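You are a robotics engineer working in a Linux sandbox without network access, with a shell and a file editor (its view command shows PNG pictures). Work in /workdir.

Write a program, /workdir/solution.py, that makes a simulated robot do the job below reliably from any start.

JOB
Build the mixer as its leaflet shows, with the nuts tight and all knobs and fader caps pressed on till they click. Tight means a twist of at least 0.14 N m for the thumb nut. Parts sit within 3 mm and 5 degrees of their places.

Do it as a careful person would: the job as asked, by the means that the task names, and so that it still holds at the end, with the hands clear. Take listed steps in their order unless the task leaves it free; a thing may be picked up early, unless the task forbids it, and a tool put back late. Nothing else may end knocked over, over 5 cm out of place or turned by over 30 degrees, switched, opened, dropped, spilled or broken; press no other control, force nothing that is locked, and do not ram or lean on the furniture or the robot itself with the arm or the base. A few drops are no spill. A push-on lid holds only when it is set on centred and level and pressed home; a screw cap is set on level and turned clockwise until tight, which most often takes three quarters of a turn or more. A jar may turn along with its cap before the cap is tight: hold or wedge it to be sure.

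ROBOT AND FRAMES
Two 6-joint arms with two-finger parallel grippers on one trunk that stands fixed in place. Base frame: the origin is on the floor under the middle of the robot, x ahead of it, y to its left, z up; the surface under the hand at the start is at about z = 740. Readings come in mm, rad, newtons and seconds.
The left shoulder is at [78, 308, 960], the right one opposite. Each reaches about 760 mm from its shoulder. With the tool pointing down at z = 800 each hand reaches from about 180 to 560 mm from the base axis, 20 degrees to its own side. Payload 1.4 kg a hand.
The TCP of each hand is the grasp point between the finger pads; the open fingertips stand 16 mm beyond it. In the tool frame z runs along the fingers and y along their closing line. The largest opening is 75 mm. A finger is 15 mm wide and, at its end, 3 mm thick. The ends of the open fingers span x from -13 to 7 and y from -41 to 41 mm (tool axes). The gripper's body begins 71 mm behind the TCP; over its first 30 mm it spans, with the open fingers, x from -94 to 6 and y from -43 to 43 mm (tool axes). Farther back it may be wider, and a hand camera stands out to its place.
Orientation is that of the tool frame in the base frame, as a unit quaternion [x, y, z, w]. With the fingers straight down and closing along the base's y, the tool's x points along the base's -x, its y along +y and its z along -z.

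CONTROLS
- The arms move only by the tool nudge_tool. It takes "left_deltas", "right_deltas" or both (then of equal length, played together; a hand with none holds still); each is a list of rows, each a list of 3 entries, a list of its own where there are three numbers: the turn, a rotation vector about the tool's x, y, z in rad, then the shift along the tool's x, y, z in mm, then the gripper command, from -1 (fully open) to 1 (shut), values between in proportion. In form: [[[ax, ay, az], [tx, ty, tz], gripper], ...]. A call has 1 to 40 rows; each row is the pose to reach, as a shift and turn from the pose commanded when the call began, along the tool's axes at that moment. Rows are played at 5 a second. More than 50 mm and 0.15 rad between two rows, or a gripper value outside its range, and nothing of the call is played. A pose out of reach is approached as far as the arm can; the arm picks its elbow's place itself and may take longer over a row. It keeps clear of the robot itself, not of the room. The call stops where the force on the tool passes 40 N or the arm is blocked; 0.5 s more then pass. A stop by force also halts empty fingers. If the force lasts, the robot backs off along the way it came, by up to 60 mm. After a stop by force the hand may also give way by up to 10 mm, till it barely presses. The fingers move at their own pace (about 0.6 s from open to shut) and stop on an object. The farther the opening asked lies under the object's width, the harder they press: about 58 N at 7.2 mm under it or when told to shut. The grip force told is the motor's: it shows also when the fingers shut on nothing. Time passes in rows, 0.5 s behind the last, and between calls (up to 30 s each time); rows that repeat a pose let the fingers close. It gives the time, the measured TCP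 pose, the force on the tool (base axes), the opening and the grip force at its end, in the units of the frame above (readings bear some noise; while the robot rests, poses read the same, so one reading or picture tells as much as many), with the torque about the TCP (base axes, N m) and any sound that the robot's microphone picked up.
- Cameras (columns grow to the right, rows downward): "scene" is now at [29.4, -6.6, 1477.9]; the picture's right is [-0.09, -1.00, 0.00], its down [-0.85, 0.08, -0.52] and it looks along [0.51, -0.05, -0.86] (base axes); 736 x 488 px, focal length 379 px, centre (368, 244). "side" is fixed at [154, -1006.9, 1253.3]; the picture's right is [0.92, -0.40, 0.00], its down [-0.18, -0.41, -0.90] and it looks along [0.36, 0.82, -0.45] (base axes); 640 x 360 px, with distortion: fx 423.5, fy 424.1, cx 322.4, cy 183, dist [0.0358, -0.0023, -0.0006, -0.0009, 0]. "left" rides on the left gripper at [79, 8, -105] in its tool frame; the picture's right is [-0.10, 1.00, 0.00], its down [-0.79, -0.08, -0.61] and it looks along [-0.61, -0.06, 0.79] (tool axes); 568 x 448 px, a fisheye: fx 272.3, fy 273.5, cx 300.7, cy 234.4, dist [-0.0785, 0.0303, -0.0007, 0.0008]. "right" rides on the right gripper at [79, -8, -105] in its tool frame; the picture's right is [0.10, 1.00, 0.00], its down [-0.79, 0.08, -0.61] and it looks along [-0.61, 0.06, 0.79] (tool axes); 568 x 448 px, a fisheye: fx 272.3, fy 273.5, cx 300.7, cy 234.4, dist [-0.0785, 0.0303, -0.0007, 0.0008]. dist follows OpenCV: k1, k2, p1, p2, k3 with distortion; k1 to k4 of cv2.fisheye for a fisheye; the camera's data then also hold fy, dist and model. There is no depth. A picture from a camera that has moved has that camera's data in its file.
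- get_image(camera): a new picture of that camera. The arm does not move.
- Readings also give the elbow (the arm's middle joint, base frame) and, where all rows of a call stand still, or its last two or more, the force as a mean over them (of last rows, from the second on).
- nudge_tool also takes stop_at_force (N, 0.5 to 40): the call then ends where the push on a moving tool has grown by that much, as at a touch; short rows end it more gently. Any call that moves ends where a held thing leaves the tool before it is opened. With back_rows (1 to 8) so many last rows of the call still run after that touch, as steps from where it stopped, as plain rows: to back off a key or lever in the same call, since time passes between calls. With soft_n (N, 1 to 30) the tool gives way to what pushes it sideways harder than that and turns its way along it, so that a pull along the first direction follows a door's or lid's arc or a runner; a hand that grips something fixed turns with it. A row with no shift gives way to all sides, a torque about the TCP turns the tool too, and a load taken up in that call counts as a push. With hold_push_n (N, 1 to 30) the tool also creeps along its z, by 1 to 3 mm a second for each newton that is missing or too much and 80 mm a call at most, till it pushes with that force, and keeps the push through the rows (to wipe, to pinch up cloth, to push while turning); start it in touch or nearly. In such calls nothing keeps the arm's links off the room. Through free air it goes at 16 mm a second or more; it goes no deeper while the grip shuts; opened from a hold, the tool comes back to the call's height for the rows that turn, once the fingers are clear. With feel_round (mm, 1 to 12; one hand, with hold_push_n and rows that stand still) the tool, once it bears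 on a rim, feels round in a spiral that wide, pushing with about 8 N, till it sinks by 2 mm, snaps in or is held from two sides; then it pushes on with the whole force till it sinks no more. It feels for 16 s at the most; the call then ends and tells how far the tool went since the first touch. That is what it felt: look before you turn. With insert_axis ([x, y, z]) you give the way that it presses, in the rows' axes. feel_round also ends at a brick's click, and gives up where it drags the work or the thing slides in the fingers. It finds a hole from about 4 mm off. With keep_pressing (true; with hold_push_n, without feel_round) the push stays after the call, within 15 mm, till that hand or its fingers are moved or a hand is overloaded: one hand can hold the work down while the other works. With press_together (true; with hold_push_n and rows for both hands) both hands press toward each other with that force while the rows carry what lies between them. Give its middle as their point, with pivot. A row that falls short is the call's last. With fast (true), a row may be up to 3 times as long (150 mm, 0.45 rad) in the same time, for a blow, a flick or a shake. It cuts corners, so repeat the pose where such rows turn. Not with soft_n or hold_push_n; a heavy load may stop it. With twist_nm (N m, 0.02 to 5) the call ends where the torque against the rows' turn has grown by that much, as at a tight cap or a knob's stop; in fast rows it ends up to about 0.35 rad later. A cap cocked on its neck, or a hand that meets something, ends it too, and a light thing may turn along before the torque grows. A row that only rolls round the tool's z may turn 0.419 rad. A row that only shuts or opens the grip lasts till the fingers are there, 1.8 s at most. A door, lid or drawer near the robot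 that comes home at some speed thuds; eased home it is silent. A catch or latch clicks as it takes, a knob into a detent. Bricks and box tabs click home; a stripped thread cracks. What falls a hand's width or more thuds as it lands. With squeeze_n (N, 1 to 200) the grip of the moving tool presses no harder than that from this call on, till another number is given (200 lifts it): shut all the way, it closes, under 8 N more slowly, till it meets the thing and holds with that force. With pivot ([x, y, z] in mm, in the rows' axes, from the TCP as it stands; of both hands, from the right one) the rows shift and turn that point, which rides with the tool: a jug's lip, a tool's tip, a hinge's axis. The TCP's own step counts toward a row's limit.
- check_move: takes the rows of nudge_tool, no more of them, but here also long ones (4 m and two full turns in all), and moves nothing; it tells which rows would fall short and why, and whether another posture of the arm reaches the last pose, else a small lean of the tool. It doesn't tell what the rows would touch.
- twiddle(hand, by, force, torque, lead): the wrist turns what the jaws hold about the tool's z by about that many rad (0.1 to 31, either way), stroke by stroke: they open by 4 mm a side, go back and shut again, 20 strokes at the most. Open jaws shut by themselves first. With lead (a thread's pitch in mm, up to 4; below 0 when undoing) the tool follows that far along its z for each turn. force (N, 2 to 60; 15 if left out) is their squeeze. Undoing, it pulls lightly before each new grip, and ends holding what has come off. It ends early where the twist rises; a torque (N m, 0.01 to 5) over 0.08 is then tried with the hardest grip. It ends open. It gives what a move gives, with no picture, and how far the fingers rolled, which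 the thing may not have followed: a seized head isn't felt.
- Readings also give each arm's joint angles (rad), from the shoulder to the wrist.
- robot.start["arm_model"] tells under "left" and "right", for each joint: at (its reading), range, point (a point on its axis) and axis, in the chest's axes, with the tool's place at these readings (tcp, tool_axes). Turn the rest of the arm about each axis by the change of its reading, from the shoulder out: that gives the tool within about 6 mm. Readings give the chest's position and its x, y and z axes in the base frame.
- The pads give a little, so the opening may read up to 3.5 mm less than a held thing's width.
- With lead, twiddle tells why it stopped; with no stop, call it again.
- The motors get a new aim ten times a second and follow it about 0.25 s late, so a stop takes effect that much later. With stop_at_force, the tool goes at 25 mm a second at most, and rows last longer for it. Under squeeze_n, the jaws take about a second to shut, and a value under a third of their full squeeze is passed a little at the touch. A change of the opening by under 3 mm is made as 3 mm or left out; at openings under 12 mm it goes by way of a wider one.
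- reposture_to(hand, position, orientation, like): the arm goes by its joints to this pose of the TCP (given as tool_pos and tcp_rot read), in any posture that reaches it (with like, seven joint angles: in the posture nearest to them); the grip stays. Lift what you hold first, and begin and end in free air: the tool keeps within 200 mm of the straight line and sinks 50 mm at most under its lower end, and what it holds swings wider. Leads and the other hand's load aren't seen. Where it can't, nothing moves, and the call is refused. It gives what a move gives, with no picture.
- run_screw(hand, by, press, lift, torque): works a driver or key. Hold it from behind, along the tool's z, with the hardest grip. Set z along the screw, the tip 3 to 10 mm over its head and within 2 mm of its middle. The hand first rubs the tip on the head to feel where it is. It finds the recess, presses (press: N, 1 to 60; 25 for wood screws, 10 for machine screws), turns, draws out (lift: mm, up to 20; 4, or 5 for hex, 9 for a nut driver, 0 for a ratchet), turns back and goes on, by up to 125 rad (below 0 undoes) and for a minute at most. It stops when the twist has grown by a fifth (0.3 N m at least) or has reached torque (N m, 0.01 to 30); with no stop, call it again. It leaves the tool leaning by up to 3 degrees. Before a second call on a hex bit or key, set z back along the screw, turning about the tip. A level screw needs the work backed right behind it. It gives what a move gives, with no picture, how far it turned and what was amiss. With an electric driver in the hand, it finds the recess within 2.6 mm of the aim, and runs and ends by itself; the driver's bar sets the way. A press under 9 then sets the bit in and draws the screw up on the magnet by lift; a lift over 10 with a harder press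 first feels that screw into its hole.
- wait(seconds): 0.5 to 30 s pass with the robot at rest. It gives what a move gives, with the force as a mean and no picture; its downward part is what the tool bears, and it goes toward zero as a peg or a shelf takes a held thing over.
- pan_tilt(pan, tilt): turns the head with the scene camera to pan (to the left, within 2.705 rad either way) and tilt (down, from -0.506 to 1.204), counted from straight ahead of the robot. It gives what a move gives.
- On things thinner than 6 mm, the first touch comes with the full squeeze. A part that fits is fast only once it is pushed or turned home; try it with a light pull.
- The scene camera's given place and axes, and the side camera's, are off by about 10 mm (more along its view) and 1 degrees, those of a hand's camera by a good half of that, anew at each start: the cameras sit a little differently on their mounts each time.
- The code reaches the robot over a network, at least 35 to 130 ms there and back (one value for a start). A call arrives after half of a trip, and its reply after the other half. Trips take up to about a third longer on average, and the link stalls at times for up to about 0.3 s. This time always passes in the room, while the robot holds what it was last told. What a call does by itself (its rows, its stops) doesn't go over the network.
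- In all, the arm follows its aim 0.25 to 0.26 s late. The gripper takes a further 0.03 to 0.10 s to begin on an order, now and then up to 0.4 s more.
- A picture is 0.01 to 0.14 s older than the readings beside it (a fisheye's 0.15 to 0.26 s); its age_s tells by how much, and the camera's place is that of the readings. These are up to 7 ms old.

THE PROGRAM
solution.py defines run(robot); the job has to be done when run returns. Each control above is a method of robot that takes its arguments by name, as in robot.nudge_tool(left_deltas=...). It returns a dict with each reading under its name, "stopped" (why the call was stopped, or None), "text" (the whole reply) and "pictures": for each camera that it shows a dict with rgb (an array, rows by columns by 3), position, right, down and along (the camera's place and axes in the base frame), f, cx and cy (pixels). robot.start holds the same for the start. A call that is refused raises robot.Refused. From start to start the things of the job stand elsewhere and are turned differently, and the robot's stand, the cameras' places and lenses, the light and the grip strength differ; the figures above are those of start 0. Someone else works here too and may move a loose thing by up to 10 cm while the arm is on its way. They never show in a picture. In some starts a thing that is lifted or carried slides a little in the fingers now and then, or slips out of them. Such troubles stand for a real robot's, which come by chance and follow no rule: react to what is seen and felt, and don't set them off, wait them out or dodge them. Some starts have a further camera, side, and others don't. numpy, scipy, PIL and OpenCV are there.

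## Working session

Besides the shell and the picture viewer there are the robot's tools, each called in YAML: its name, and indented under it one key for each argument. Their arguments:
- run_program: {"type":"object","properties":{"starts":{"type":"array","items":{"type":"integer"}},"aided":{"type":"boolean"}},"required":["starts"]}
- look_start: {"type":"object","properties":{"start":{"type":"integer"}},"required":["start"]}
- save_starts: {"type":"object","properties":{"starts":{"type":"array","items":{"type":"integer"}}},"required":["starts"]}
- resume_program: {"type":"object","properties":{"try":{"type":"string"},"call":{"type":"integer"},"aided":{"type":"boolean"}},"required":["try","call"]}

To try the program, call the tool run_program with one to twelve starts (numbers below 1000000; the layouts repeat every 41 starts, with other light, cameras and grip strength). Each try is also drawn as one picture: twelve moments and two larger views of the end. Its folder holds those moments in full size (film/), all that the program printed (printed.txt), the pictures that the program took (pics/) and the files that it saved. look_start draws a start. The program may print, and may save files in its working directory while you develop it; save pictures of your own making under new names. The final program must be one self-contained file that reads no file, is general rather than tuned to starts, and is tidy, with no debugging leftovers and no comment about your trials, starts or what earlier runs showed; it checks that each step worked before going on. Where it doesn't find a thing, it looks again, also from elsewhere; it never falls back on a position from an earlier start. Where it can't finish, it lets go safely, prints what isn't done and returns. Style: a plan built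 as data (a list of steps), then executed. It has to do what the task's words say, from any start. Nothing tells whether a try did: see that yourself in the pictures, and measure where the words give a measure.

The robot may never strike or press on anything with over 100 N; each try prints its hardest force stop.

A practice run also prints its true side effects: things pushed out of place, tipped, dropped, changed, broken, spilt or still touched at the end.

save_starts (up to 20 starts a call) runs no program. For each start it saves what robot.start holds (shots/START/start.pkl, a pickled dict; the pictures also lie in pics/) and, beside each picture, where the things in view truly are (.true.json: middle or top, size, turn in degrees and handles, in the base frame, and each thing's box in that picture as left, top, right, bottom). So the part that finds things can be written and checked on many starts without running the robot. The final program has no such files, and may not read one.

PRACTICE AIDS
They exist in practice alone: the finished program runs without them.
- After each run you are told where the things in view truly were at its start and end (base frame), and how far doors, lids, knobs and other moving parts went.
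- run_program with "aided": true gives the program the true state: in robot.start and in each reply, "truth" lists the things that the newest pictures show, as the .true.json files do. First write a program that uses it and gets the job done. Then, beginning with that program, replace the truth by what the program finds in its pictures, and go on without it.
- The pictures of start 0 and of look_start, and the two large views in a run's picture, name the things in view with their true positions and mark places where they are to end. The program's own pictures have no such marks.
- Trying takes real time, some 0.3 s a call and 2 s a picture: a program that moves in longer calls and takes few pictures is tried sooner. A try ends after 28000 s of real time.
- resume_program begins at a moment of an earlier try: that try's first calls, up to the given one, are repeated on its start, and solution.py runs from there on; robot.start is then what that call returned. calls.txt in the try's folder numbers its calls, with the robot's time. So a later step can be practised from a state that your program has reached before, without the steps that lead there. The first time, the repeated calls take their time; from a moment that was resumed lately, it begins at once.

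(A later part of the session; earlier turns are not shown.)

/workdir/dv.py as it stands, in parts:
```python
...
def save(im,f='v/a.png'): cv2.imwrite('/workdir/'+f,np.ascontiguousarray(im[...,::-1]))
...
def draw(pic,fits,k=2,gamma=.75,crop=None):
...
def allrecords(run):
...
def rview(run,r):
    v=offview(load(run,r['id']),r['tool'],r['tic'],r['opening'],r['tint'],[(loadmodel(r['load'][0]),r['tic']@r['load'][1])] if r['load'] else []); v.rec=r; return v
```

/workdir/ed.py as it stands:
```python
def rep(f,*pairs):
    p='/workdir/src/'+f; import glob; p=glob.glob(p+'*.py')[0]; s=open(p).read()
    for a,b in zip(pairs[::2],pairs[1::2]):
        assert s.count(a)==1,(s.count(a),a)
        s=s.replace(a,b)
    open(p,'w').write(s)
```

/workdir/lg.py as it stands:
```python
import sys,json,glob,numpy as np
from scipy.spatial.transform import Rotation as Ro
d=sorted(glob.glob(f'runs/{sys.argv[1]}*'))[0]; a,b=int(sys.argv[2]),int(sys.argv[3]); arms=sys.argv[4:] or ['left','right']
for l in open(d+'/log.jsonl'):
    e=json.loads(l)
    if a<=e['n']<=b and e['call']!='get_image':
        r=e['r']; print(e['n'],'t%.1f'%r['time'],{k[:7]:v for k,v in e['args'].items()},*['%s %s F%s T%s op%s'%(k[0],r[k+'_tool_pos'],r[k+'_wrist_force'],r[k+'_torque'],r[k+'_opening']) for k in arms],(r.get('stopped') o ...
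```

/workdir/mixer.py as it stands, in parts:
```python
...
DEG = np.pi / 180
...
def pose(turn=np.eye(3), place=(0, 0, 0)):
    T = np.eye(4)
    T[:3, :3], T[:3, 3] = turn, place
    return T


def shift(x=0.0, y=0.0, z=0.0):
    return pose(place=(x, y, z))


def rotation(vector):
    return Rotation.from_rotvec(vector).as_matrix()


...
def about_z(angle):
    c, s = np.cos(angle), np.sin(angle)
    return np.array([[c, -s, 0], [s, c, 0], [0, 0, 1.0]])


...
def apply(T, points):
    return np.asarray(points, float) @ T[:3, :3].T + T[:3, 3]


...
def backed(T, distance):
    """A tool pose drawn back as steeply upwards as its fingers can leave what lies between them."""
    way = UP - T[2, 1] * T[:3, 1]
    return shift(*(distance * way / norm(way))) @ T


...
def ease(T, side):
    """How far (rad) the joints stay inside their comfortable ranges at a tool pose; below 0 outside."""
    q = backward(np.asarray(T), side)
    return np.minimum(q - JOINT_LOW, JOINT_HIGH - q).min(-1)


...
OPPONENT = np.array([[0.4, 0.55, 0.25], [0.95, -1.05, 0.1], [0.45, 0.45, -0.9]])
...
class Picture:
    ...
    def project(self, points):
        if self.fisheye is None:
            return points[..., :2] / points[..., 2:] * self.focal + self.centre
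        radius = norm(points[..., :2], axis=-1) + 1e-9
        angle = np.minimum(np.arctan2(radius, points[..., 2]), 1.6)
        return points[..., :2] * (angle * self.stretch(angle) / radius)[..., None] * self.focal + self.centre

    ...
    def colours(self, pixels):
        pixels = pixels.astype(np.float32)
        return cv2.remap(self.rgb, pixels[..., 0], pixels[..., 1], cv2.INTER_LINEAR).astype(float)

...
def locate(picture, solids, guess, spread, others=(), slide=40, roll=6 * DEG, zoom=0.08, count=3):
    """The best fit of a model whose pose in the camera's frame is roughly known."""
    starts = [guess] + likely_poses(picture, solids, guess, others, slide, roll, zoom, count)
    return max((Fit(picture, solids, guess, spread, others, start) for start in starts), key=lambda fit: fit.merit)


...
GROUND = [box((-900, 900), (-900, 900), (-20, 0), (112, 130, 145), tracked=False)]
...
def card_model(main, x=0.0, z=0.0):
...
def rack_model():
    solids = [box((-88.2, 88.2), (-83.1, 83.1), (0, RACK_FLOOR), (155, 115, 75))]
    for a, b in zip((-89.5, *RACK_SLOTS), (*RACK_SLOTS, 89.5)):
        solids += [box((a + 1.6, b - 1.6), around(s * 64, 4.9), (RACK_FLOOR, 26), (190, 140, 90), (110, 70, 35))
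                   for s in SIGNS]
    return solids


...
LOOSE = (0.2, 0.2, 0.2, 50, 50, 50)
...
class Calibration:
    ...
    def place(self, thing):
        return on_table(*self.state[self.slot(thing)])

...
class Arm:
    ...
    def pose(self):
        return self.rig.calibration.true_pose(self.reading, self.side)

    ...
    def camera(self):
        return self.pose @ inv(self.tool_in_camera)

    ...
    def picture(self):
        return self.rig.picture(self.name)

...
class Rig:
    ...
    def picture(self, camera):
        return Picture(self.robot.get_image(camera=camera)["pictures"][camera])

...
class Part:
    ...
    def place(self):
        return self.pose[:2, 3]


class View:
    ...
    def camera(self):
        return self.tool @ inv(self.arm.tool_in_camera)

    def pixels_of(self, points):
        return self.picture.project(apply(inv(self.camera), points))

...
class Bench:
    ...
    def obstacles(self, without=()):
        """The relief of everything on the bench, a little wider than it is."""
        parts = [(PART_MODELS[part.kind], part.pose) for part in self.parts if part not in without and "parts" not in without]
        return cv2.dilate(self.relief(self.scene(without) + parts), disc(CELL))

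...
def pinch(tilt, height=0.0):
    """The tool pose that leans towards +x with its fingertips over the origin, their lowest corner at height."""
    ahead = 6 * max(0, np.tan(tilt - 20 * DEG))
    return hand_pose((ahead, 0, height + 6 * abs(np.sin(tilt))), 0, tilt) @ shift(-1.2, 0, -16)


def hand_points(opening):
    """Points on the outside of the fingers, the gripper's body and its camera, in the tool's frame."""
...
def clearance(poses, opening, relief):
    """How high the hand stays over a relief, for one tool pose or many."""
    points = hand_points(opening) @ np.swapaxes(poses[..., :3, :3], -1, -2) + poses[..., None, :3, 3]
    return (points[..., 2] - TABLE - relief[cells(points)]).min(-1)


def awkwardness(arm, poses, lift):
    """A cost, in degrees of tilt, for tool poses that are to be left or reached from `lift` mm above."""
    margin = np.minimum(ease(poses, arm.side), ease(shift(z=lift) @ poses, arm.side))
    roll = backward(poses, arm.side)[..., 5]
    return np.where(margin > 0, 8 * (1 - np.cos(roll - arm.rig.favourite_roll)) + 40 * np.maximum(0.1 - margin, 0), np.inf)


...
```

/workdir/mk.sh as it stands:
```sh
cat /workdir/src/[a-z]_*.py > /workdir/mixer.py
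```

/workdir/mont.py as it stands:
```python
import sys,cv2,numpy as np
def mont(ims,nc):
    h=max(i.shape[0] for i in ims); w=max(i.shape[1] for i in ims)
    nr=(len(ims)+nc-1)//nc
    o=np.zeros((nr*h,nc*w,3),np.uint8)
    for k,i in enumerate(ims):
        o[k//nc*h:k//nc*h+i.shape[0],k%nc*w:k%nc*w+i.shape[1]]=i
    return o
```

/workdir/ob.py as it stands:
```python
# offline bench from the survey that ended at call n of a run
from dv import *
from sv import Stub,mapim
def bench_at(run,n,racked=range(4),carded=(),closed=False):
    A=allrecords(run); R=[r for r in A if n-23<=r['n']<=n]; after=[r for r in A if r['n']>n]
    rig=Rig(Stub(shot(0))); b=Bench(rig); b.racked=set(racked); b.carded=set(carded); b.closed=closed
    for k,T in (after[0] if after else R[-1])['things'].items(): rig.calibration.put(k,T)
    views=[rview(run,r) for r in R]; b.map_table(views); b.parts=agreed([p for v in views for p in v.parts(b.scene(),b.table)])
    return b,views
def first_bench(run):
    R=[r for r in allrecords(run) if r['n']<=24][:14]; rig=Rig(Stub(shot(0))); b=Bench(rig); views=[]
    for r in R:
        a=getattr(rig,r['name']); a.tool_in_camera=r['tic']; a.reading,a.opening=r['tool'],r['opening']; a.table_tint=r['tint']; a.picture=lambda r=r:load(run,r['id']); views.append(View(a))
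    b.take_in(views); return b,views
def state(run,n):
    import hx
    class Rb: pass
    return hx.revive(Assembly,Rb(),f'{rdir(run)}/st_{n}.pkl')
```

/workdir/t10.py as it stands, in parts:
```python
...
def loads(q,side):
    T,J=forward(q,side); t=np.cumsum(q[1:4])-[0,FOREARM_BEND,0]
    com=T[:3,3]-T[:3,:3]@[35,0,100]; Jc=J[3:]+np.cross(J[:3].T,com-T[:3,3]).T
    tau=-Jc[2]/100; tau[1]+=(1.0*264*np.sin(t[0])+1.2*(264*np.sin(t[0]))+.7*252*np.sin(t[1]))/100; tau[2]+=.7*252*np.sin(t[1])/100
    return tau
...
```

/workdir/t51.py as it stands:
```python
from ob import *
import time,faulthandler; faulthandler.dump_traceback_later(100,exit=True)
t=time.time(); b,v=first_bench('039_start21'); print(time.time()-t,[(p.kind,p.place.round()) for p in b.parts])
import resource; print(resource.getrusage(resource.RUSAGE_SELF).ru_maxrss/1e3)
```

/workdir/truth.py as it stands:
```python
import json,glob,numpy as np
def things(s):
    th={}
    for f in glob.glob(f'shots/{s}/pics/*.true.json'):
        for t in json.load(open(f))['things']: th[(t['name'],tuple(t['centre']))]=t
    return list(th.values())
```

```bash
cd /workdir; sed -n 1,94p src/b_vision.py; sed -n 1,30p src/a_geometry.py; python3 -c "
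import resource,numpy,cv2,scipy.spatial.transform; print(resource.getrusage(resource.RUSAGE_SELF).ru_maxrss/1e3, cv2.getNumThreads())
import mixer; print(resource.getrusage(resource.RUSAGE_SELF).ru_maxrss/1e3)"
```

```text
# ---------------------------------------------------------------- pictures and outline fitting

ANY = (-1, -1, -1)
OPPONENT = np.array([[0.4, 0.55, 0.25], [0.95, -1.05, 0.1], [0.45, 0.45, -0.9]])
BODY_ROW = 325  # the gripper's body fills a hand camera's picture from this row on


class Picture:
    """A camera's picture with its lens model. Points are in the camera's own frame."""

    def __init__(self, data):
        self.rgb = np.asarray(data["rgb"])
        axes = Rotation.from_matrix(np.array([data["right"], data["down"], data["along"]]).T)
        self.pose = pose(axes.as_matrix(), data["position"])
        self.focal = np.array([data["f"], data.get("fy", data["f"])])
        self.centre = np.array([data["cx"], data["cy"]])
        self.fisheye = data["dist"] if data.get("model") == "fisheye" else None
        self.slopes = {}

    def stretch(self, angle):
        return np.polyval([*self.fisheye[::-1], 1], angle ** 2)

    def project(self, points):
        if self.fisheye is None:
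            return points[..., :2] / points[..., 2:] * self.focal + self.centre
        radius = norm(points[..., :2], axis=-1) + 1e-9
        angle = np.minimum(np.arctan2(radius, points[..., 2]), 1.6)
        return points[..., :2] * (angle * self.stretch(angle) / radius)[..., None] * self.focal + self.centre

    def rays(self, pixels):
        flat = (np.asarray(pixels, float) - self.centre) / self.focal
        radius = norm(flat, axis=-1) + 1e-9
        angle = np.arctan(radius)
        if self.fisheye is not None:
            for _ in range(8):
                angle = radius / self.stretch(angle)
        return np.concatenate([flat * (np.sin(angle) / radius)[..., None], np.cos(angle)[..., None]], -1)

    def shows(self, pixels, rim=5):
        rows, columns = self.rgb.shape[:2]
        if self.fisheye is None:
            return ((pixels > rim) & (pixels < [columns - 1 - rim, rows - 1 - rim])).all(-1)
        inside = ((pixels > rim) & (pixels < [columns - 1 - rim, BODY_ROW])).all(-1)
        return inside & (norm((pixels - self.centre) / self.focal, axis=-1) < 0.98)

    def colours(self, pixels):
        pixels = pixels.astype(np.float32)
        return cv2.remap(self.rgb, pixels[..., 0], pixels[..., 1], cv2.INTER_LINEAR).astype(float)

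    def gradients(self, blur):
        if blur not in self.slopes:
            smooth = cv2.GaussianBlur(self.rgb.astype(np.float32), (0, 0), blur)
            level = cv2.GaussianBlur(smooth.mean(2), (0, 0), 3)[..., None]
            gain = (130 / (level + 30)) ** 0.7 * blur / 8
            smooth = smooth @ OPPONENT.T.astype(np.float32)
            self.slopes[blur] = [cv2.Sobel(smooth, cv2.CV_32F, *way) * gain for way in ((1, 0), (0, 1))]
        return self.slopes[blur]


class Solid:
    """A convex body between two matching polygons. flat: a mark on a surface; vivid: known by its hue alone."""

    def __init__(self, lower, upper, top, side=None, tracked=True, flat=False, vivid=False):
        V = self.corners = np.vstack([lower, upper]).astype(float)
        n = len(lower)
        i, j = np.arange(n), (np.arange(n) + 1) % n
        self.middle = V.mean(0)
        self.radius = norm(V - self.middle, axis=1).max()
        normals = np.vstack([np.cross(V[j + n] - V[i], V[i + n] - V[j]), np.cross(V[1] - V[0], V[2] - V[1]),
                             np.cross(V[n + 1] - V[n], V[n + 2] - V[n + 1])])
        faces = np.vstack([(V[i] + V[j] + V[i + n] + V[j + n]) / 4, V[:n].mean(0), V[n:].mean(0)])
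        outward = np.sign(((faces - self.middle) * normals).sum(1))
        self.normals = normals * (outward / norm(normals, axis=1))[:, None]
        self.offsets = (self.normals * faces).sum(1)
        edges = np.vstack([np.c_[i + n, j + n, i, 0 * i + n + 1], np.c_[i, j, i, 0 * i + n], np.c_[j, j + n, i, j]])
        self.edges = edges[:n] if flat else edges  # two corners and two faces each
        self.sharp = (self.normals[self.edges[:, 2]] * self.normals[self.edges[:, 3]]).sum(1) < 0.6
        side = np.multiply(top, 0.62) if side is None else side
        self.colours = np.where((self.normals[:, 2] > 0.6)[:, None] | flat, top, side).astype(float)
        self.tracked, self.vivid = tracked, vivid

    def at(self, T):
        other = copy.copy(self)
        other.corners, other.middle, other.normals = apply(T, self.corners), apply(T, self.middle), self.normals @ T[:3, :3].T
        other.offsets = self.offsets + other.normals @ T[:3, 3]
        return other


def box(xs, ys, zs, *colours, **options):
    ring = [(xs[0], ys[0]), (xs[1], ys[0]), (xs[1], ys[1]), (xs[0], ys[1])]
    return Solid(*([(x, y, z) for x, y in ring] for z in zs), *colours, **options)


def around(middle, half):
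"""Builds the kit mixer: cards, faceplate, thumb nuts, knobs and fader caps.

Lengths are in mm and angles in rad. Poses are 4 x 4 matrices in the robot's base frame unless a
name says otherwise. The hand cameras fit outline models of the parts to their pictures; the same
fits calibrate the arms, and every grasp and fit is steered and checked by them.
"""
import copy
import itertools

import cv2
import numpy as np
from numpy.linalg import inv, norm
from scipy.spatial.transform import Rotation

TABLE = 740.0
UP = np.array([0.0, 0.0, 1.0])
DEG = np.pi / 180


class Trouble(Exception):
    """A step did not work."""


# ---------------------------------------------------------------- geometry

def pose(turn=np.eye(3), place=(0, 0, 0)):
    T = np.eye(4)
    T[:3, :3], T[:3, 3] = turn, place
    return T

79.26 2
87.088
```

```bash
cd /workdir; python3 - <<'E'
from ed import rep
rep('b','''        self.slopes = {}
''','','''    def gradients(self, blur):
        if blur not in self.slopes:
            smooth = cv2.GaussianBlur(self.rgb.astype(np.float32), (0, 0), blur)
            level = cv2.GaussianBlur(smooth.mean(2), (0, 0), 3)[..., None]
            gain = (130 / (level + 30)) ** 0.7 * blur / 8
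            smooth = smooth @ OPPONENT.T.astype(np.float32)
            self.slopes[blur] = [cv2.Sobel(smooth, cv2.CV_32F, *way) * gain for way in ((1, 0), (0, 1))]
        return self.slopes[blur]
''','''    @functools.lru_cache(maxsize=4)
    def gradients(self, blur):
        smooth = cv2.GaussianBlur(self.rgb.astype(np.float32), (0, 0), blur)
        level = cv2.GaussianBlur(smooth.mean(2), (0, 0), 3)[..., None]
        gain = (130 / (level + 30)) ** 0.7 * blur / 8
        smooth = smooth @ OPPONENT.T.astype(np.float32)
        return [cv2.Sobel(smooth, cv2.CV_32F, *way) * gain for way in ((1, 0), (0, 1))]
''')
rep('a','import copy\n','import copy\nimport functools\n')
E
sh mk.sh; python3 t51.py | cut -c1-50; grep -v " see " runs/039_start20/out.txt | cut -c1-220 | sed -n '/card of channel 3/,$p' | head -8;  python3 lg.py 039_start20 238 246 left; grep -v " see " runs/039_start22/out.txt | cut -c1-250 | grep -n "red\|SURVEY" | head -40
```

```text
14.246379852294922 [('red', array([445.,  48.])), 
299.584
STEP card of channel 3 #231 t392
[231-240] hover L(op26.2) rack (66.0,-22.0,45.0;90.0) 44 -> (597.1,329.9,740.2;-68.5)
card of channel 3: the card slipped out of the left hand
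    #245 stopped in row 1 (left hand): the held thing left the tool; the commanded pose is now the measured one
[244-248] free_hands -> 
SURVEY #270 case(412.5,5.9,740.0;-87.6) rack(596.0,327.3,740.0;-68.6) plate(604.2,-306.5,740.0;-122.8) yellow(417,-188) nut(446,232) black(391,-243) cap(353,187) cap(389,-347) red(386,250) nut(374,-300) red(431,369) blue
card of channel 3: min() iterable argument is empty
[270-270] free_hands -> 
238 t402.2 {'left_de': 2} l [588.7, 261.9, 821.9] F[0.5, -0.7, -0.9] T[-0.04, 0.0, 0.01] op26.2 
239 t403.3 {'left_de': 2} l [589.7, 261.8, 824.0] F[-1.5, 0.5, -0.5] T[0.01, -0.04, 0.01] op26.2 
241 t407.0 {'left_de': 9, 'stop_at': 20} l [590.0, 262.5, 783.1] F[0.0, -0.1, 1.9] T[0.01, 0.02, 0.0] op26.2 
242 t408.1 {'left_de': 2} l [588.7, 261.5, 778.2] F[-8.7, 0.9, 1.3] T[0.02, -0.04, -0.02] op26.2 
243 t409.7 {'left_de': 3, 'squeeze': 200} l [589.2, 261.2, 778.7] F[-0.5, -1.4, 1.3] T[0.0, 0.06, -0.03] op9.1 
244 t411.9 {'left_de': 7} l [588.5, 261.4, 839.3] F[1.9, 0.2, -1.0] T[-0.01, -0.04, 0.02] op0.0 
245 t412.9 {'left_de': 4} l [588.6, 260.6, 840.8] F[0.7, 0.1, 1.4] T[-0.01, -0.03, 0.02] op0.0 stopped in row 1 (left hand): the held thing left the tool; 
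246 t414.7 {'left_de': 3, 'squeeze': 200} l [588.6, 260.5, 840.8] F[0.9, 1.3, -0.8] T[-0.02, 0.0, 0.02] op13.0 
3:SURVEY #24 case(577.4,72.9,740.0;-85.8) rack(617.0,334.7,740.0;-79.5) plate(701.3,-267.7,740.0;179.1) red(415,219) nut(442,-9) blue(456,318) red(530,-130) red(391,-93) cap(412,76) yellow(531,-196) nut(484,-163) cap(519,-263) blue(421,146) nut(394,279
6:[37-44] pick red(536,-128) T(r,6,w17,tilt0) -> 
8:[51-59] pick red(390,-91) T(r,0,w17,tilt0) -> 
15:SURVEY #114 case(578.1,73.9,740.0;-85.7) rack(617.2,336.1,740.0;-79.4) plate(702.3,-266.7,740.0;179.1) red(415,220) blue(424,148) yellow(532,-195) red(458,-198) red(383,-246) cap(522,-264) nut(441,-209) cap(458,251) nut(384,-184) blue(456,319) nut(39
46:SURVEY #281 case(462.6,9.6,740.0;-85.6) rack(617.7,336.8,740.0;100.8) plate(728.0,-360.1,740.0;-179.3) red(418,220) cap(460,252) red(388,-245) nut(445,-208) nut(395,283) yellow(534,-194) cap(524,-262) blue(459,322) nut(388,-183) nut(411,327) blue(420
64:    #401 stopped in row 24 (left hand): the torque grew by the amount asked; the commanded pose is now the measured one
65:    #403 stopped in row 4 (left hand): the torque grew by the amount asked; the commanded pose is now the measured one
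76:    #466 stopped in row 12 (left hand): the torque grew by the amount asked; the commanded pose is now the measured one
77:    #468 stopped in row 8 (left hand): the torque grew by the amount asked; the commanded pose is now the measured one
97:    #571 stopped in row 5 (right hand): the torque grew by the amount asked; the commanded pose is now the measured one
98:    #573 stopped in row 7 (right hand): the torque grew by the amount asked; the commanded pose is now the measured one
110:    #660 stopped in row 9 (right hand): the torque grew by the amount asked; the commanded pose is now the measured one
111:    #662 stopped in row 4 (right hand): the torque grew by the amount asked; the commanded pose is now the measured one
114:STEP red gain knob 1 #666 t1622
115:[666-675] pick red(416,222) T(l,9,w17,tilt0) -> 
119:[675-691] thread L(op16.4) red@-69,52 -> (463.5,9.9,740.4;-85.8)
122:[697-697] height_on_pin vl (19.2,-120.5,153.2;106.9) red@-69,52 -> 0.11
123:STEP red gain knob 2 #697 t1676
124:[697-704] pick red(390,-245) T(r,28,w17,tilt24) -> 
130:[704-731] thread R(op16.0) red@-23,52 -> (466.7,16.3,740.5;-85.3)
133:[738-738] height_on_pin vr (7.2,-112.2,141.1;149.0) red@-23,52 -> -1.68
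134:STEP red gain knob 3 #738 t1752
135:red gain knob 3: no red part is to be seen
137:SURVEY #764 case(464.4,11.9,740.0;-85.5) rack(617.6,338.6,740.0;101.0) cap(460,253) red(461,-199) cap(524,-260) yellow(534,-192) blue(419,386) blue(458,322) black(487,-384) blue(366,413) cap(752,-96)
138:[764-776] pick red(461,-196) T(r,23,w17,tilt20) -> 
141:[776-786] thread RAISED Trouble('the red part does not meet its pin')
142:red gain knob 3: the red part does not meet its pin
146:SURVEY #817 case(464.5,12.1,740.0;-85.5) rack(617.8,338.7,740.0;101.1) red(404,-179) cap(460,254) cap(526,-260) blue(458,321) yellow(536,-192) blue(420,385) black(487,-384) blue(365,414) cap(754,-95)
147:[817-825] pick RAISED Trouble('the red part is not where it was')
148:red gain knob 3: the red part is not where it was
150:SURVEY #851 case(464.5,11.8,740.0;-85.5) rack(617.8,338.1,740.0;-78.9) red(404,-180) cap(460,251) cap(525,-261) blue(459,320) yellow(534,-193) black(487,-384) blue(418,386) blue(363,413) cap(752,-96)
151:[851-861] pick RAISED Trouble('the fingers missed the red')
152:red gain knob 3: the fingers missed the red
154:SURVEY #887 case(464.3,11.6,740.0;-85.5) rack(618.1,337.9,740.0;101.0) cap(459,253) blue(459,321) cap(525,-260) yellow(534,-192) red(403,-178) blue(419,386) black(487,-384) blue(366,415) cap(751,-96)
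155:[887-897] pick red(405,-181) T(r,22,w17,tilt20) -> 
158:[897-911] thread RAISED Trouble('the red part does not meet its pin')
159:red gain knob 3: the red part does not meet its pin
163:Not done: red gain knob 3, blue tone knob 1, blue tone knob 2, blue tone knob 3, black main knob, yellow knob, fader cap 1, fader cap 2, fader cap 3, last look
```

```bash
cd /workdir; cat > hist.py <<'E'
import json,sys,numpy as np
# history of the things whose name contains a word: prints changes
run,word=sys.argv[1:3]; a,b=(map(int,sys.argv[3:5]) if len(sys.argv)>3 else (0,9999)); seen=[]
for l in open(f'/workdir/runs/{run}/log.jsonl'):
    d=json.loads(l)
    for t in d['r'].get('truth') or []:
        if word in t['name']:
            k=np.r_[t['centre'],t.get('tilt',0)/3]
            if all(np.linalg.norm(k-s)>6 for s in seen):
                seen.append(k)
                if a<=d['n']<=b and t['centre'][2]<790: print(d['n'],t['name'],t['centre'],t['yaw'],t.get('tilt'),t.get('foot_top_z'))
E
python3 hist.py 039_start22 "red knob"; python3 hist.py 039_start20 "card" 230 300; grep -v " see " runs/039_start22/out.txt | cut -c1-150 | sed -n '6,7p;138,146p'
```

```text
0 red knob [406.0, 207.0, 749.0] 26.0 0 [740.0, 758.0]
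0 red knob [371.0, -102.0, 749.0] 31.0 0 [740.0, 758.0]
0 red knob [508.0, -144.0, 749.0] -167.0 0 [740.0, 758.0]
45 red knob [361.0, -254.0, 762.0] -92.0 0 [753.0, 771.0]
46 red knob [360.0, -255.0, 753.0] -92.0 0 [744.0, 762.0]
60 red knob [424.0, -212.0, 762.0] 16.0 0 [753.0, 771.0]
65 red knob [434.0, -213.0, 748.0] 116.0 87 [737.0, 760.0]
789 red knob [374.0, -191.0, 760.0] -121.0 91 [749.0, 771.0]
790 red knob [374.0, -192.0, 751.0] -122.0 91 [740.0, 762.0]
918 red knob [379.0, -196.0, 748.0] -143.0 87 [737.0, 760.0]
245 channel card [629.0, 219.0, 746.0] 21.0 90 [739.0, 753.0]
[37-44] pick red(536,-128) T(r,6,w17,tilt0) -> 
[44-51] set_down R(op30.0) (385.0,-245.0,740.0;-90.0) -> 
[764-776] pick red(461,-196) T(r,23,w17,tilt20) -> 
[776-781] hover R(op17.2) case (23.0,52.0,68.0;0.0) 12 2.00 -> (466.4,15.1,740.4;-85.3)
    held (3.4,5.2,-11.6)
[776-786] thread RAISED Trouble('the red part does not meet its pin')
red gain knob 3: the red part does not meet its pin
[788-794] set_down R(op31.2) (400.0,-185.0,740.0;-45.0) -> 
[786-794] put_back R(op31.2) -> 
[786-795] free_hands -> 
SURVEY #817 case(464.5,12.1,740.0;-85.5) rack(617.8,338.7,740.0;101.1) red(404,-179) cap(460,254) cap(526,-260) blue(458,321) yellow(536,-192) blue(42
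```

```bash
cd /workdir; grep -v " see " runs/039_start22/out.txt | cut -c1-150 | sed -n '8,14p'; python3 lg.py 039_start22 55 67 right; python3 - <<'E'
import json
for l in open('/workdir/runs/039_start22/log.jsonl'):
    d=json.loads(l)
    if 58<=d['n']<=68: print(d['n'],d['call'],[(t['centre'],t['tilt']) for t in d['r']['truth'] if 'red' in t['name'] and t['centre'][1]<0], d['r']['extra'])
E
```

```text
[51-59] pick red(390,-91) T(r,0,w17,tilt0) -> 
[59-66] set_down R(op30.0) (445.0,-200.0,740.0;-90.0) -> 
[66-73] pick cap(414,76) T(l,2,w13,tilt0) -> 
[73-79] set_down L(op26.1) (460.0,250.0,740.0;-90.0) -> 
[79-88] pick RAISED Trouble('the nut part is not where it was')
case in front of the robot: the nut part is not where it was
[88-92] free_hands -> 
55 t79.7 {'right_d': 2} r [371.8, -113.7, 777.6] F[0.5, -0.3, 0.4] T[-0.01, 0.06, 0.0] op30.0 
56 t80.9 {'right_d': 2} r [373.8, -113.2, 778.8] F[-1.6, -1.1, 0.2] T[0.0, 0.0, 0.02] op30.0 
57 t82.5 {'right_d': 4, 'stop_at': 20} r [373.1, -113.8, 764.2] F[-0.4, -0.6, 1.0] T[0.0, 0.01, 0.01] op30.0 
58 t83.6 {'right_d': 2} r [372.8, -113.9, 761.1] F[-0.5, 1.5, 0.6] T[-0.04, -0.01, 0.0] op30.0 
59 t85.2 {'right_d': 3, 'squeeze': 200} r [372.7, -113.9, 761.0] F[-0.6, -0.1, 1.3] T[-0.01, -0.06, 0.04] op16.4 
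60 t88.2 {'right_d': 11} r [424.1, -217.8, 773.8] F[-2.0, -0.1, 1.8] T[-0.04, 0.05, -0.01] op16.4 
61 t89.6 {'right_d': 2} r [423.1, -217.7, 772.6] F[4.9, 1.1, 14.9] T[-0.11, -0.29, 0.04] op16.4 
62 t90.8 {'right_d': 2} r [422.2, -218.2, 771.9] F[2.8, 0.5, 22.3] T[-0.11, -0.44, 0.05] op16.4 
63 t92.3 {'right_d': 4} r [418.5, -218.1, 767.4] F[2.5, 0.2, 28.6] T[-0.05, -0.51, 0.07] op16.4 
64 t94.5 {'right_d': 7} r [422.1, -217.9, 773.3] F[-2.2, -1.4, 5.2] T[-0.03, -0.13, 0.0] op16.4 
65 t96.1 {'right_d': 3, 'squeeze': 200} r [421.0, -218.3, 771.6] F[-2.5, -0.7, 2.7] T[-0.01, -0.06, -0.03] op30.4 
66 t98.0 {'right_d': 6} r [423.0, -218.0, 862.4] F[0.8, -0.4, -1.1] T[0.0, -0.06, 0.0] op30.0 
67 t101.1 {'right_d': 11} r [308.9, -409.0, 944.9] F[1.6, -0.2, 1.3] T[-0.03, -0.02, -0.03] op30.0 
58 nudge_tool [([371.0, -102.0, 749.0], 0), ([359.0, -256.0, 749.0], 0)] []
59 nudge_tool [([371.0, -100.0, 749.0], 0), ([359.0, -256.0, 749.0], 0)] []
60 nudge_tool [([424.0, -212.0, 762.0], 0), ([359.0, -256.0, 749.0], 0)] []
61 nudge_tool [([424.0, -212.0, 762.0], 0), ([359.0, -256.0, 749.0], 0)] []
62 nudge_tool [([423.0, -212.0, 762.0], 0), ([359.0, -256.0, 749.0], 0)] []
63 nudge_tool [([423.0, -212.0, 762.0], 0), ([359.0, -256.0, 749.0], 0)] []
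64 nudge_tool [([423.0, -212.0, 762.0], 0), ([359.0, -256.0, 749.0], 0)] []
65 nudge_tool [([434.0, -213.0, 748.0], 87), ([359.0, -256.0, 749.0], 0)] []
66 nudge_tool [([434.0, -213.0, 748.0], 87), ([359.0, -256.0, 749.0], 0)] []
67 nudge_tool [([434.0, -213.0, 748.0], 87), ([359.0, -256.0, 749.0], 0)] []
68 nudge_tool [([434.0, -213.0, 748.0], 87), ([359.0, -256.0, 749.0], 0)] []
```

```bash
cd /workdir; cat > t52.py <<'E'
from dv import *
ims=[]
for run,a,b,c in (('037_start8',230,255,(532,411,770)),('039_start20',245,270,(635,230,746))):
    A=[r for r in allrecords(run) if a<r['n']<=b and r['name']=='left'][:3]; row=[]
    for r in A:
        v=rview(run,r); px=v.pixels_of(np.array([c],float))[0]; im=draw(v.picture,[],k=2.5)
        x,y=(np.array([568,448])-px)*2.5; x=int(np.clip(x,250,1420-250)); y=int(np.clip(y,200,1120-200)); row.append(im[y-200:y+200,x-250:x+250])
    ims.append(np.hstack(row))
save(np.vstack(ims))
E
python3 t52.py; sed -n 30,151p src/a_geometry.py
```

```text
    return T


def shift(x=0.0, y=0.0, z=0.0):
    return pose(place=(x, y, z))


def rotation(vector):
    return Rotation.from_rotvec(vector).as_matrix()


def rotation_vector(R):
    return Rotation.from_matrix(R[..., :3, :3]).as_rotvec()


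def about_z(angle):
    c, s = np.cos(angle), np.sin(angle)
    return np.array([[c, -s, 0], [s, c, 0], [0, 0, 1.0]])


def on_table(x, y, yaw=0.0):
    return pose(about_z(yaw), (x, y, TABLE))


def yaw_of(T):
    return np.arctan2(T[1, 0] - T[0, 1], T[0, 0] + T[1, 1])


def lean_of(T):
    return np.arccos(np.clip(T[2, 2], -1, 1))


def levelled(T):
    return pose(about_z(yaw_of(T)), T[:3, 3])


def wrap(angle, period=2 * np.pi):
    return (angle + period / 2) % period - period / 2


def apply(T, points):
    return np.asarray(points, float) @ T[:3, :3].T + T[:3, 3]


def twist(x):
    return pose(rotation(x[:3]), x[3:])


def untwist(T):
    return np.r_[rotation_vector(T), T[:3, 3]]


def gap_between(A, B):
    """The turn and shift, along the base's axes, that take pose A to pose B."""
    return np.r_[rotation_vector(B[:3, :3] @ A[:3, :3].T), B[:3, 3] - A[:3, 3]]


def moved(T, gap):
    return pose(rotation(gap[:3]) @ T[:3, :3], T[:3, 3] + gap[3:])


def hand_pose(place, yaw, tilt):
    """Fingers down, leaning by tilt so that they point towards yaw, and closing level across it."""
    return pose(about_z(yaw) @ rotation([0, -tilt, 0]) @ np.diag([-1.0, 1, -1]), place)


def backed(T, distance):
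    """A tool pose drawn back as steeply upwards as its fingers can leave what lies between them."""
    way = UP - T[2, 1] * T[:3, 1]
    return shift(*(distance * way / norm(way))) @ T


# ---------------------------------------------------------------- kinematics

ARM_BASE = np.array([60.0, 300.0, 960.0])
SHOULDER_AHEAD, UPPER_ARM, FOREARM, FOREARM_BEND, WRIST_LINK = 20.0, 264.0, 252.25, 0.2402, 74.0
TCP_FROM_WRIST = np.array([44.0, 0.0, 166.3])
JOINT_LOW = np.array([-2.4, -1.4, 0.75, -1.44, 0.2, -1.93])
JOINT_HIGH = np.array([2.4, 1.9, 2.8, 1.44, 2.94, 1.93])


def forward(q, side):
    """The tool pose at joint angles q and its Jacobian (turn, shift). side: 1 left, -1 right."""
    across = np.array([-np.sin(q[0]), np.cos(q[0]), 0])
    out = np.cross(across, UP)
    pitches = np.cumsum(q[1:4]) - [0, FOREARM_BEND, 0]
    links = np.outer(np.sin(pitches), out) + np.outer(np.cos(pitches), UP)
    base = ARM_BASE * [1, side, 1]
    points = np.cumsum([base, SHOULDER_AHEAD * out, *(links * [[UPPER_ARM], [FOREARM], [WRIST_LINK]]), 0 * UP], 0)
    hinge = np.cross(across, links[2])
    z = np.cos(q[4]) * across + np.sin(q[4]) * links[2]
    x = np.cos(q[5]) * hinge + np.sin(q[5]) * np.cross(z, hinge)
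    R = np.c_[x, np.cross(z, x), z]
    tcp = points[-1] + R @ TCP_FROM_WRIST
    axes = np.array([UP, across, across, across, hinge, z])
    return pose(R, tcp), np.vstack([axes.T, np.cross(axes, tcp - points).T])


def backward(T, side):
    """Joint angles for one tool pose or many; out of reach the elbow's angle falls below its bend."""
    x, z = T[..., :3, 0], T[..., :3, 2]
    wrist = T[..., :3, 3] - T[..., :3, :3] @ TCP_FROM_WRIST - ARM_BASE * [1, side, 1]
    swing = np.arctan2(wrist[..., 1], wrist[..., 0])
    c, s = np.cos(swing), np.sin(swing)
    pitch = np.arctan2(z[..., 0] * c + z[..., 1] * s, z[..., 2]) % (2 * np.pi)
    hinge = np.stack([np.cos(pitch) * c, np.cos(pitch) * s, -np.sin(pitch)], -1)
    roll = np.arctan2((x * np.cross(z, hinge)).sum(-1), (x * hinge).sum(-1))
    out = norm(wrist[..., :2], axis=-1) - SHOULDER_AHEAD - WRIST_LINK * np.sin(pitch)
    up = wrist[..., 2] - WRIST_LINK * np.cos(pitch)
    cosine = (out ** 2 + up ** 2 - UPPER_ARM ** 2 - FOREARM ** 2) / (2 * UPPER_ARM * FOREARM)
    bend = np.arccos(np.clip(cosine, -1, 1))
    shoulder = np.arctan2(out, up) - np.arctan2(FOREARM * np.sin(bend), UPPER_ARM + FOREARM * np.cos(bend))
    elbow = bend + FOREARM_BEND
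    return np.stack([swing, shoulder, elbow - np.maximum(cosine - 1, 0), pitch - shoulder - elbow,
                     np.arccos(np.clip(z[..., 1] * c - z[..., 0] * s, -1, 1)), roll], -1)


def ease(T, side):
    """How far (rad) the joints stay inside their comfortable ranges at a tool pose; below 0 outside."""
    q = backward(np.asarray(T), side)
    return np.minimum(q - JOINT_LOW, JOINT_HIGH - q).min(-1)
```

View /workdir/v/a.png

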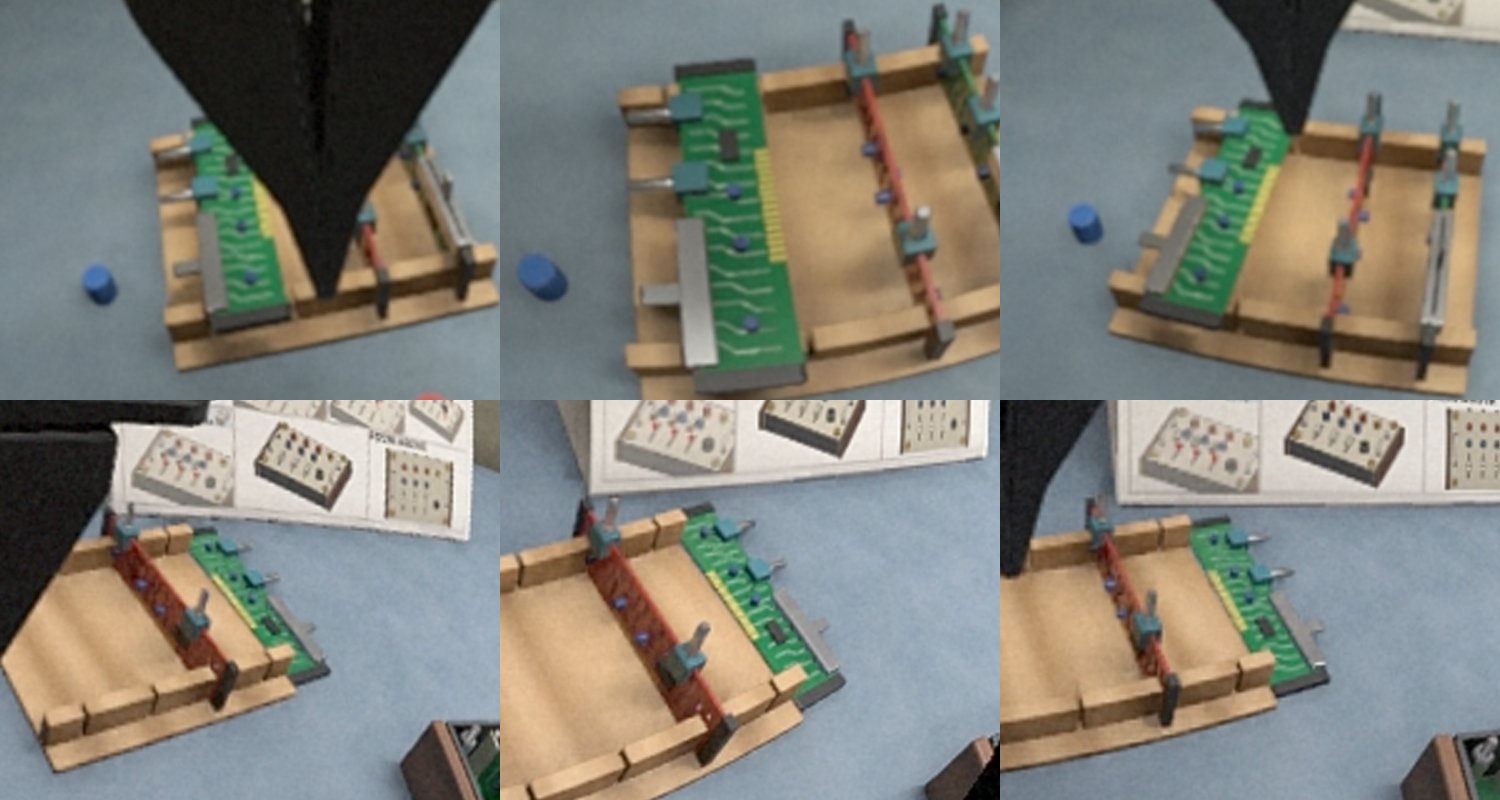

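```bash
cd /workdir; cat > t53.py <<'E'
from dv import *
ims=[]
for run,a,b,c,yaw,roll in (('037_start8',230,255,(532,411,770),-90,-90),('039_start20',245,270,(635,235,746),-69,90)):
    A=[r for r in allrecords(run) if a<r['n']<=b and r['name']=='left'][1:3]; row=[]
    for r in A:
        v=rview(run,r); g=pose(about_z(yaw*DEG)@rotation([0,roll*DEG,0]),c)@shift(z=-30)
        f=locate(v.picture,card_model(False),inv(v.camera)@g,LOOSE,[v.fingers,(rack_model()+GROUND,inv(v.camera)@r['things']['rack'])],40)
        W=v.camera@f.pose; print(run,'q%.2f'%f.quality,len(f.outline),W[:3,3].round(1),W[:3,0].round(2),W[:3,1].round(2))
        # rectified face
        ys,zs=np.meshgrid(np.arange(-85,85,.25),np.arange(64,-4,-.25)); s=np.sign(W[2,0])
        P=np.dstack([0*ys+1.3*s,ys,zs]); px=v.picture.project(apply(f.pose,P)); im=v.picture.colours(px).astype(np.uint8); ims.append(im)
        for name,p in (('board',(1.3*s,33,22)),('board',(1.3*s,-60,8)),('gold',(1.3*s,0,3)),('gold',(1.3*s,15,3)),('pot',(5.85*s,52,33)),('pot',(5.85*s,14,33)),('fader',(4.7*s,-38,34)),('end',(2.4*s,76,20))):
            x,y=np.round(v.picture.project(apply(f.pose,p))).astype(int); t=v.tint[y,x]; print('   ',name,v.picture.rgb[y,x],'hue %.0f str %.2f'%(np.arctan2(t[1],t[0])/DEG,norm(t)),end='')
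        print()
save(np.vstack([np.hstack(ims[:2]),np.hstack(ims[2:])]))
E
python3 t53.py
```

```text
037_start8 q0.78 185 [528.4 400.7 770.2] [ 0.03 -0.    1.  ] [ 1.   -0.03 -0.03]
    board [23 71 39] hue -142 str 0.81    board [31 92 51] hue -144 str 0.93    gold [130 123  49] hue -78 str 0.80    gold [139 133  61] hue -78 str 0.77    pot [40 80 83] hue -179 str 0.44    pot [46 83 86] hue -179 str 0.38    fader [110 109 103] hue -35 str 0.16    end [37 36 34] hue -40 str 0.14
037_start8 q0.71 118 [528.5 401.  771.9] [0.03 0.   1.  ] [ 1.   -0.03 -0.03]
    board [ 53 101  68] hue -137 str 0.58    board [23 79 42] hue -146 str 0.96    gold [179 173  82] hue -78 str 0.74    gold [174 172  82] hue -80 str 0.73    pot [ 52 109 115] hue 180 str 0.48    pot [ 55 110 116] hue -180 str 0.47    fader [86 85 79] hue -38 str 0.18    end [32 39 32] hue -112 str 0.24
039_start20 q0.81 31 [633.5 249.5 746.6] [-0.08  0.31 -0.95] [0.93 0.35 0.04]
    board [ 44 114  68] hue -140 str 0.81    board [226 190 138] hue -55 str 0.50    gold [197 189 114] hue -75 str 0.63    gold [193 182 106] hue -75 str 0.66    pot [ 0 32 24] hue -164 str 0.81    pot [28 78 53] hue -151 str 0.89    fader [ 37 101  61] hue -142 str 0.79    end [78 62 48] hue -44 str 0.39
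039_start20 q0.75 8 [611.5 259.6 749.7] [ 0.14 -0.01 -0.99] [0.96 0.25 0.13]
    board [ 52 107  76] hue -140 str 0.62    board [192 151 110] hue -48 str 0.53    gold [201 158 109] hue -50 str 0.56    gold [199 155 105] hue -51 str 0.58    pot [35 68 73] hue -172 str 0.48    pot [42 94 63] hue -143 str 0.70    fader [106 143 104] hue -110 str 0.46    end [35 41 38] hue -111 str 0.22
```

View /workdir/v/a.png

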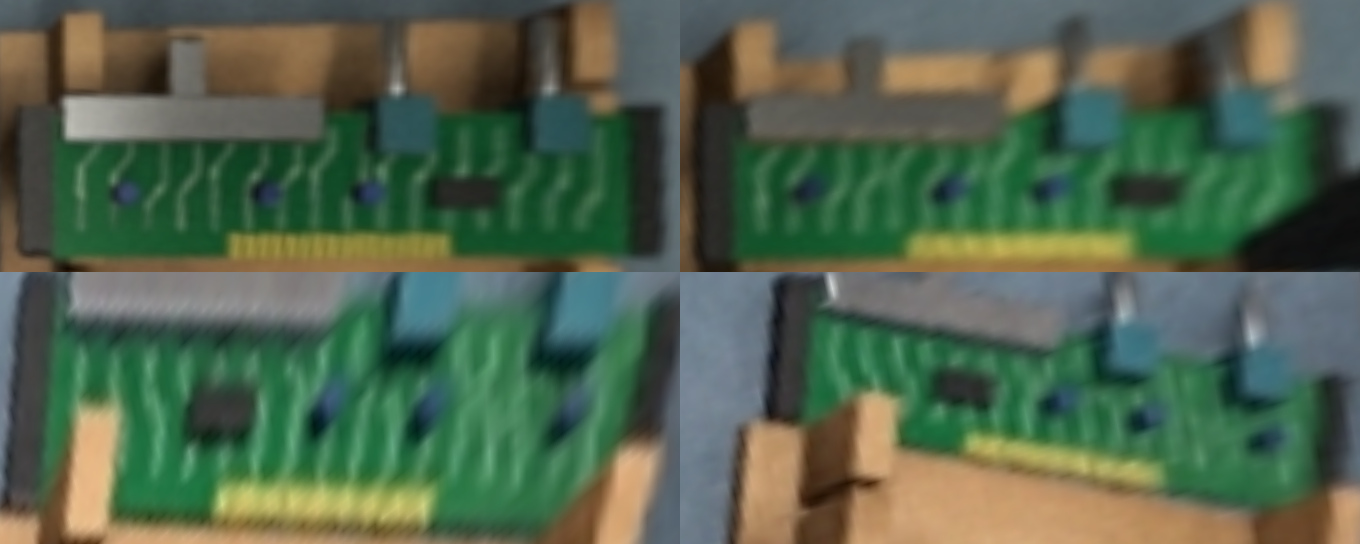

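```bash
cd /workdir; cat > t54.py <<'E'
from ob import *
from scipy.spatial.distance import cdist
w=state('039_start20',231); b=w.bench; P=w.planner; L,R=w.rig.arms
def about_y(a): return pose(rotation([0,a,0]))
def holds(main):
    out=[]
    for face,tilt,flip in itertools.product((-90,0,90),range(-36,49,12),(0,180)):
        for y,lean in itertools.product((GAIN_ROW,MAIN_ROW if main else TONE_ROW),(0,-15,15,-30,30)):
            out.append((shift(0,y,53)@about_y(face*DEG)@pose(about_z(flip*DEG)@rotation([lean*DEG,0,0]))@pinch(tilt*DEG,-4),18,('shaft',y,face,tilt,flip,lean)))
        if face:
            for y in (-57,33): out.append((shift(0,y,19)@about_y(face*DEG)@pose(about_z((90+flip)*DEG))@pinch(tilt*DEG,-4),50,('edge',y,face,tilt,flip)))
    return out
H=holds(False); print(len(H))
usual=np.array([shift(y=-17)@pose(about_z(90*DEG))@pinch(t,21.5) for t in TILTS[4:8]])
end=b.place('case')@shift(23,0,8)
print('B at case',awkwardness(R,end@usual,65),awkwardness(L,end@usual,65))
keys=list(itertools.product((320,380,440),range(-150,151,60),range(0,360,15),(0,-25,25,-45,45)))
Ms=np.array([pose(about_z(yaw*DEG)@rotation([0,r*DEG,0]),(x,y,TABLE+125)) for x,y,yaw,r in keys]); roll=np.array([k[3] for k in keys])
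def wrist(T): return T[...,:3,3]-T[...,:3,:3]@TCP_FROM_WRIST
hb=usual[0]; eb=np.minimum(ease(Ms@hb,-1),ease(Ms@shift(z=60)@hb,-1))
b.racked={2}; relief=b.obstacles()
for c,yaw,r in (((635,235,746),-69,90),((635,235,746),-69,-90),((560,400,770),-69,-90),((690,235,746),-90,90),((690,235,746),-90,-90),((690,400,746),-90,-90)):
    card=pose(about_z(yaw*DEG)@rotation([0,r*DEG,0]),c)@shift(z=-30); res=[]; npick=0
    rel=relief if c[0]<680 else 0*relief
    for h,width,name in H:
        T=card@h
        if min(ease(T,1),ease(backed(T,25),1))<=0 or clearance(T,width,rel)<0: continue
        npick+=1
        gap=cdist(apply(h,hand_points(width)),apply(hb,hand_points(26))).min()
        if gap<15: continue
        ea=np.minimum(ease(Ms@h,1),ease(Ms@h@shift(z=-40),1)); wa,wb=wrist(Ms@h),wrist(Ms@hb)
        s=np.where((wa[:,1]>wb[:,1]+60)&(clearance(Ms@h,width,relief)>15),np.minimum(np.minimum(ea,eb),.3),-1)-abs(roll)/450
        k=s.argmax(); res.append((round(s[k],2),name,keys[k],round(gap),(wa[k]-wb[k]).round()))
    print(c,yaw,r,npick,len(res))
    for x in sorted(res,key=lambda x:-x[0])[:3]: print('   ',x)
E
python3 t54.py
```

```text
544
B at case [1.59 1.63 1.66 1.67] [2.37 2.43 2.47 2.49]
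(635, 235, 746) -69 90 0 0
(635, 235, 746) -69 -90 0 0
(560, 400, 770) -69 -90 64 3
    (np.float64(-0.12), ('shaft', 52, 90, -12, 0, 15), (320, 30, 60, -45), 19, array([113., 262., -56.]))
    (np.float64(-0.15), ('edge', -57, 90, 48, 0), (440, -150, 195, 0), 20, array([-186.,   90., -192.]))
    (np.float64(-0.16), ('edge', -57, 90, 36, 0), (440, -150, 180, 0), 17, array([-174.,  102., -192.]))
(690, 235, 746) -90 90 4 2
    (np.float64(0.24), ('edge', -57, -90, 36, 0), (320, -150, 225, 25), 17, array([  96.,  241., -101.]))
    (np.float64(0.24), ('edge', -57, -90, 48, 0), (380, -150, 225, 25), 20, array([  62.,  253., -108.]))
(690, 235, 746) -90 -90 3 2
    (np.float64(-0.15), ('edge', -57, 90, 48, 0), (440, -150, 195, 0), 20, array([-186.,   90., -192.]))
    (np.float64(-0.16), ('edge', -57, 90, 36, 0), (440, -150, 180, 0), 17, array([-174.,  102., -192.]))
(690, 400, 746) -90 -90 3 2
    (np.float64(-0.15), ('edge', -57, 90, 48, 0), (440, -150, 195, 0), 20, array([-186.,   90., -192.]))
    (np.float64(-0.16), ('edge', -57, 90, 36, 0), (440, -150, 180, 0), 17, array([-174.,  102., -192.]))
```

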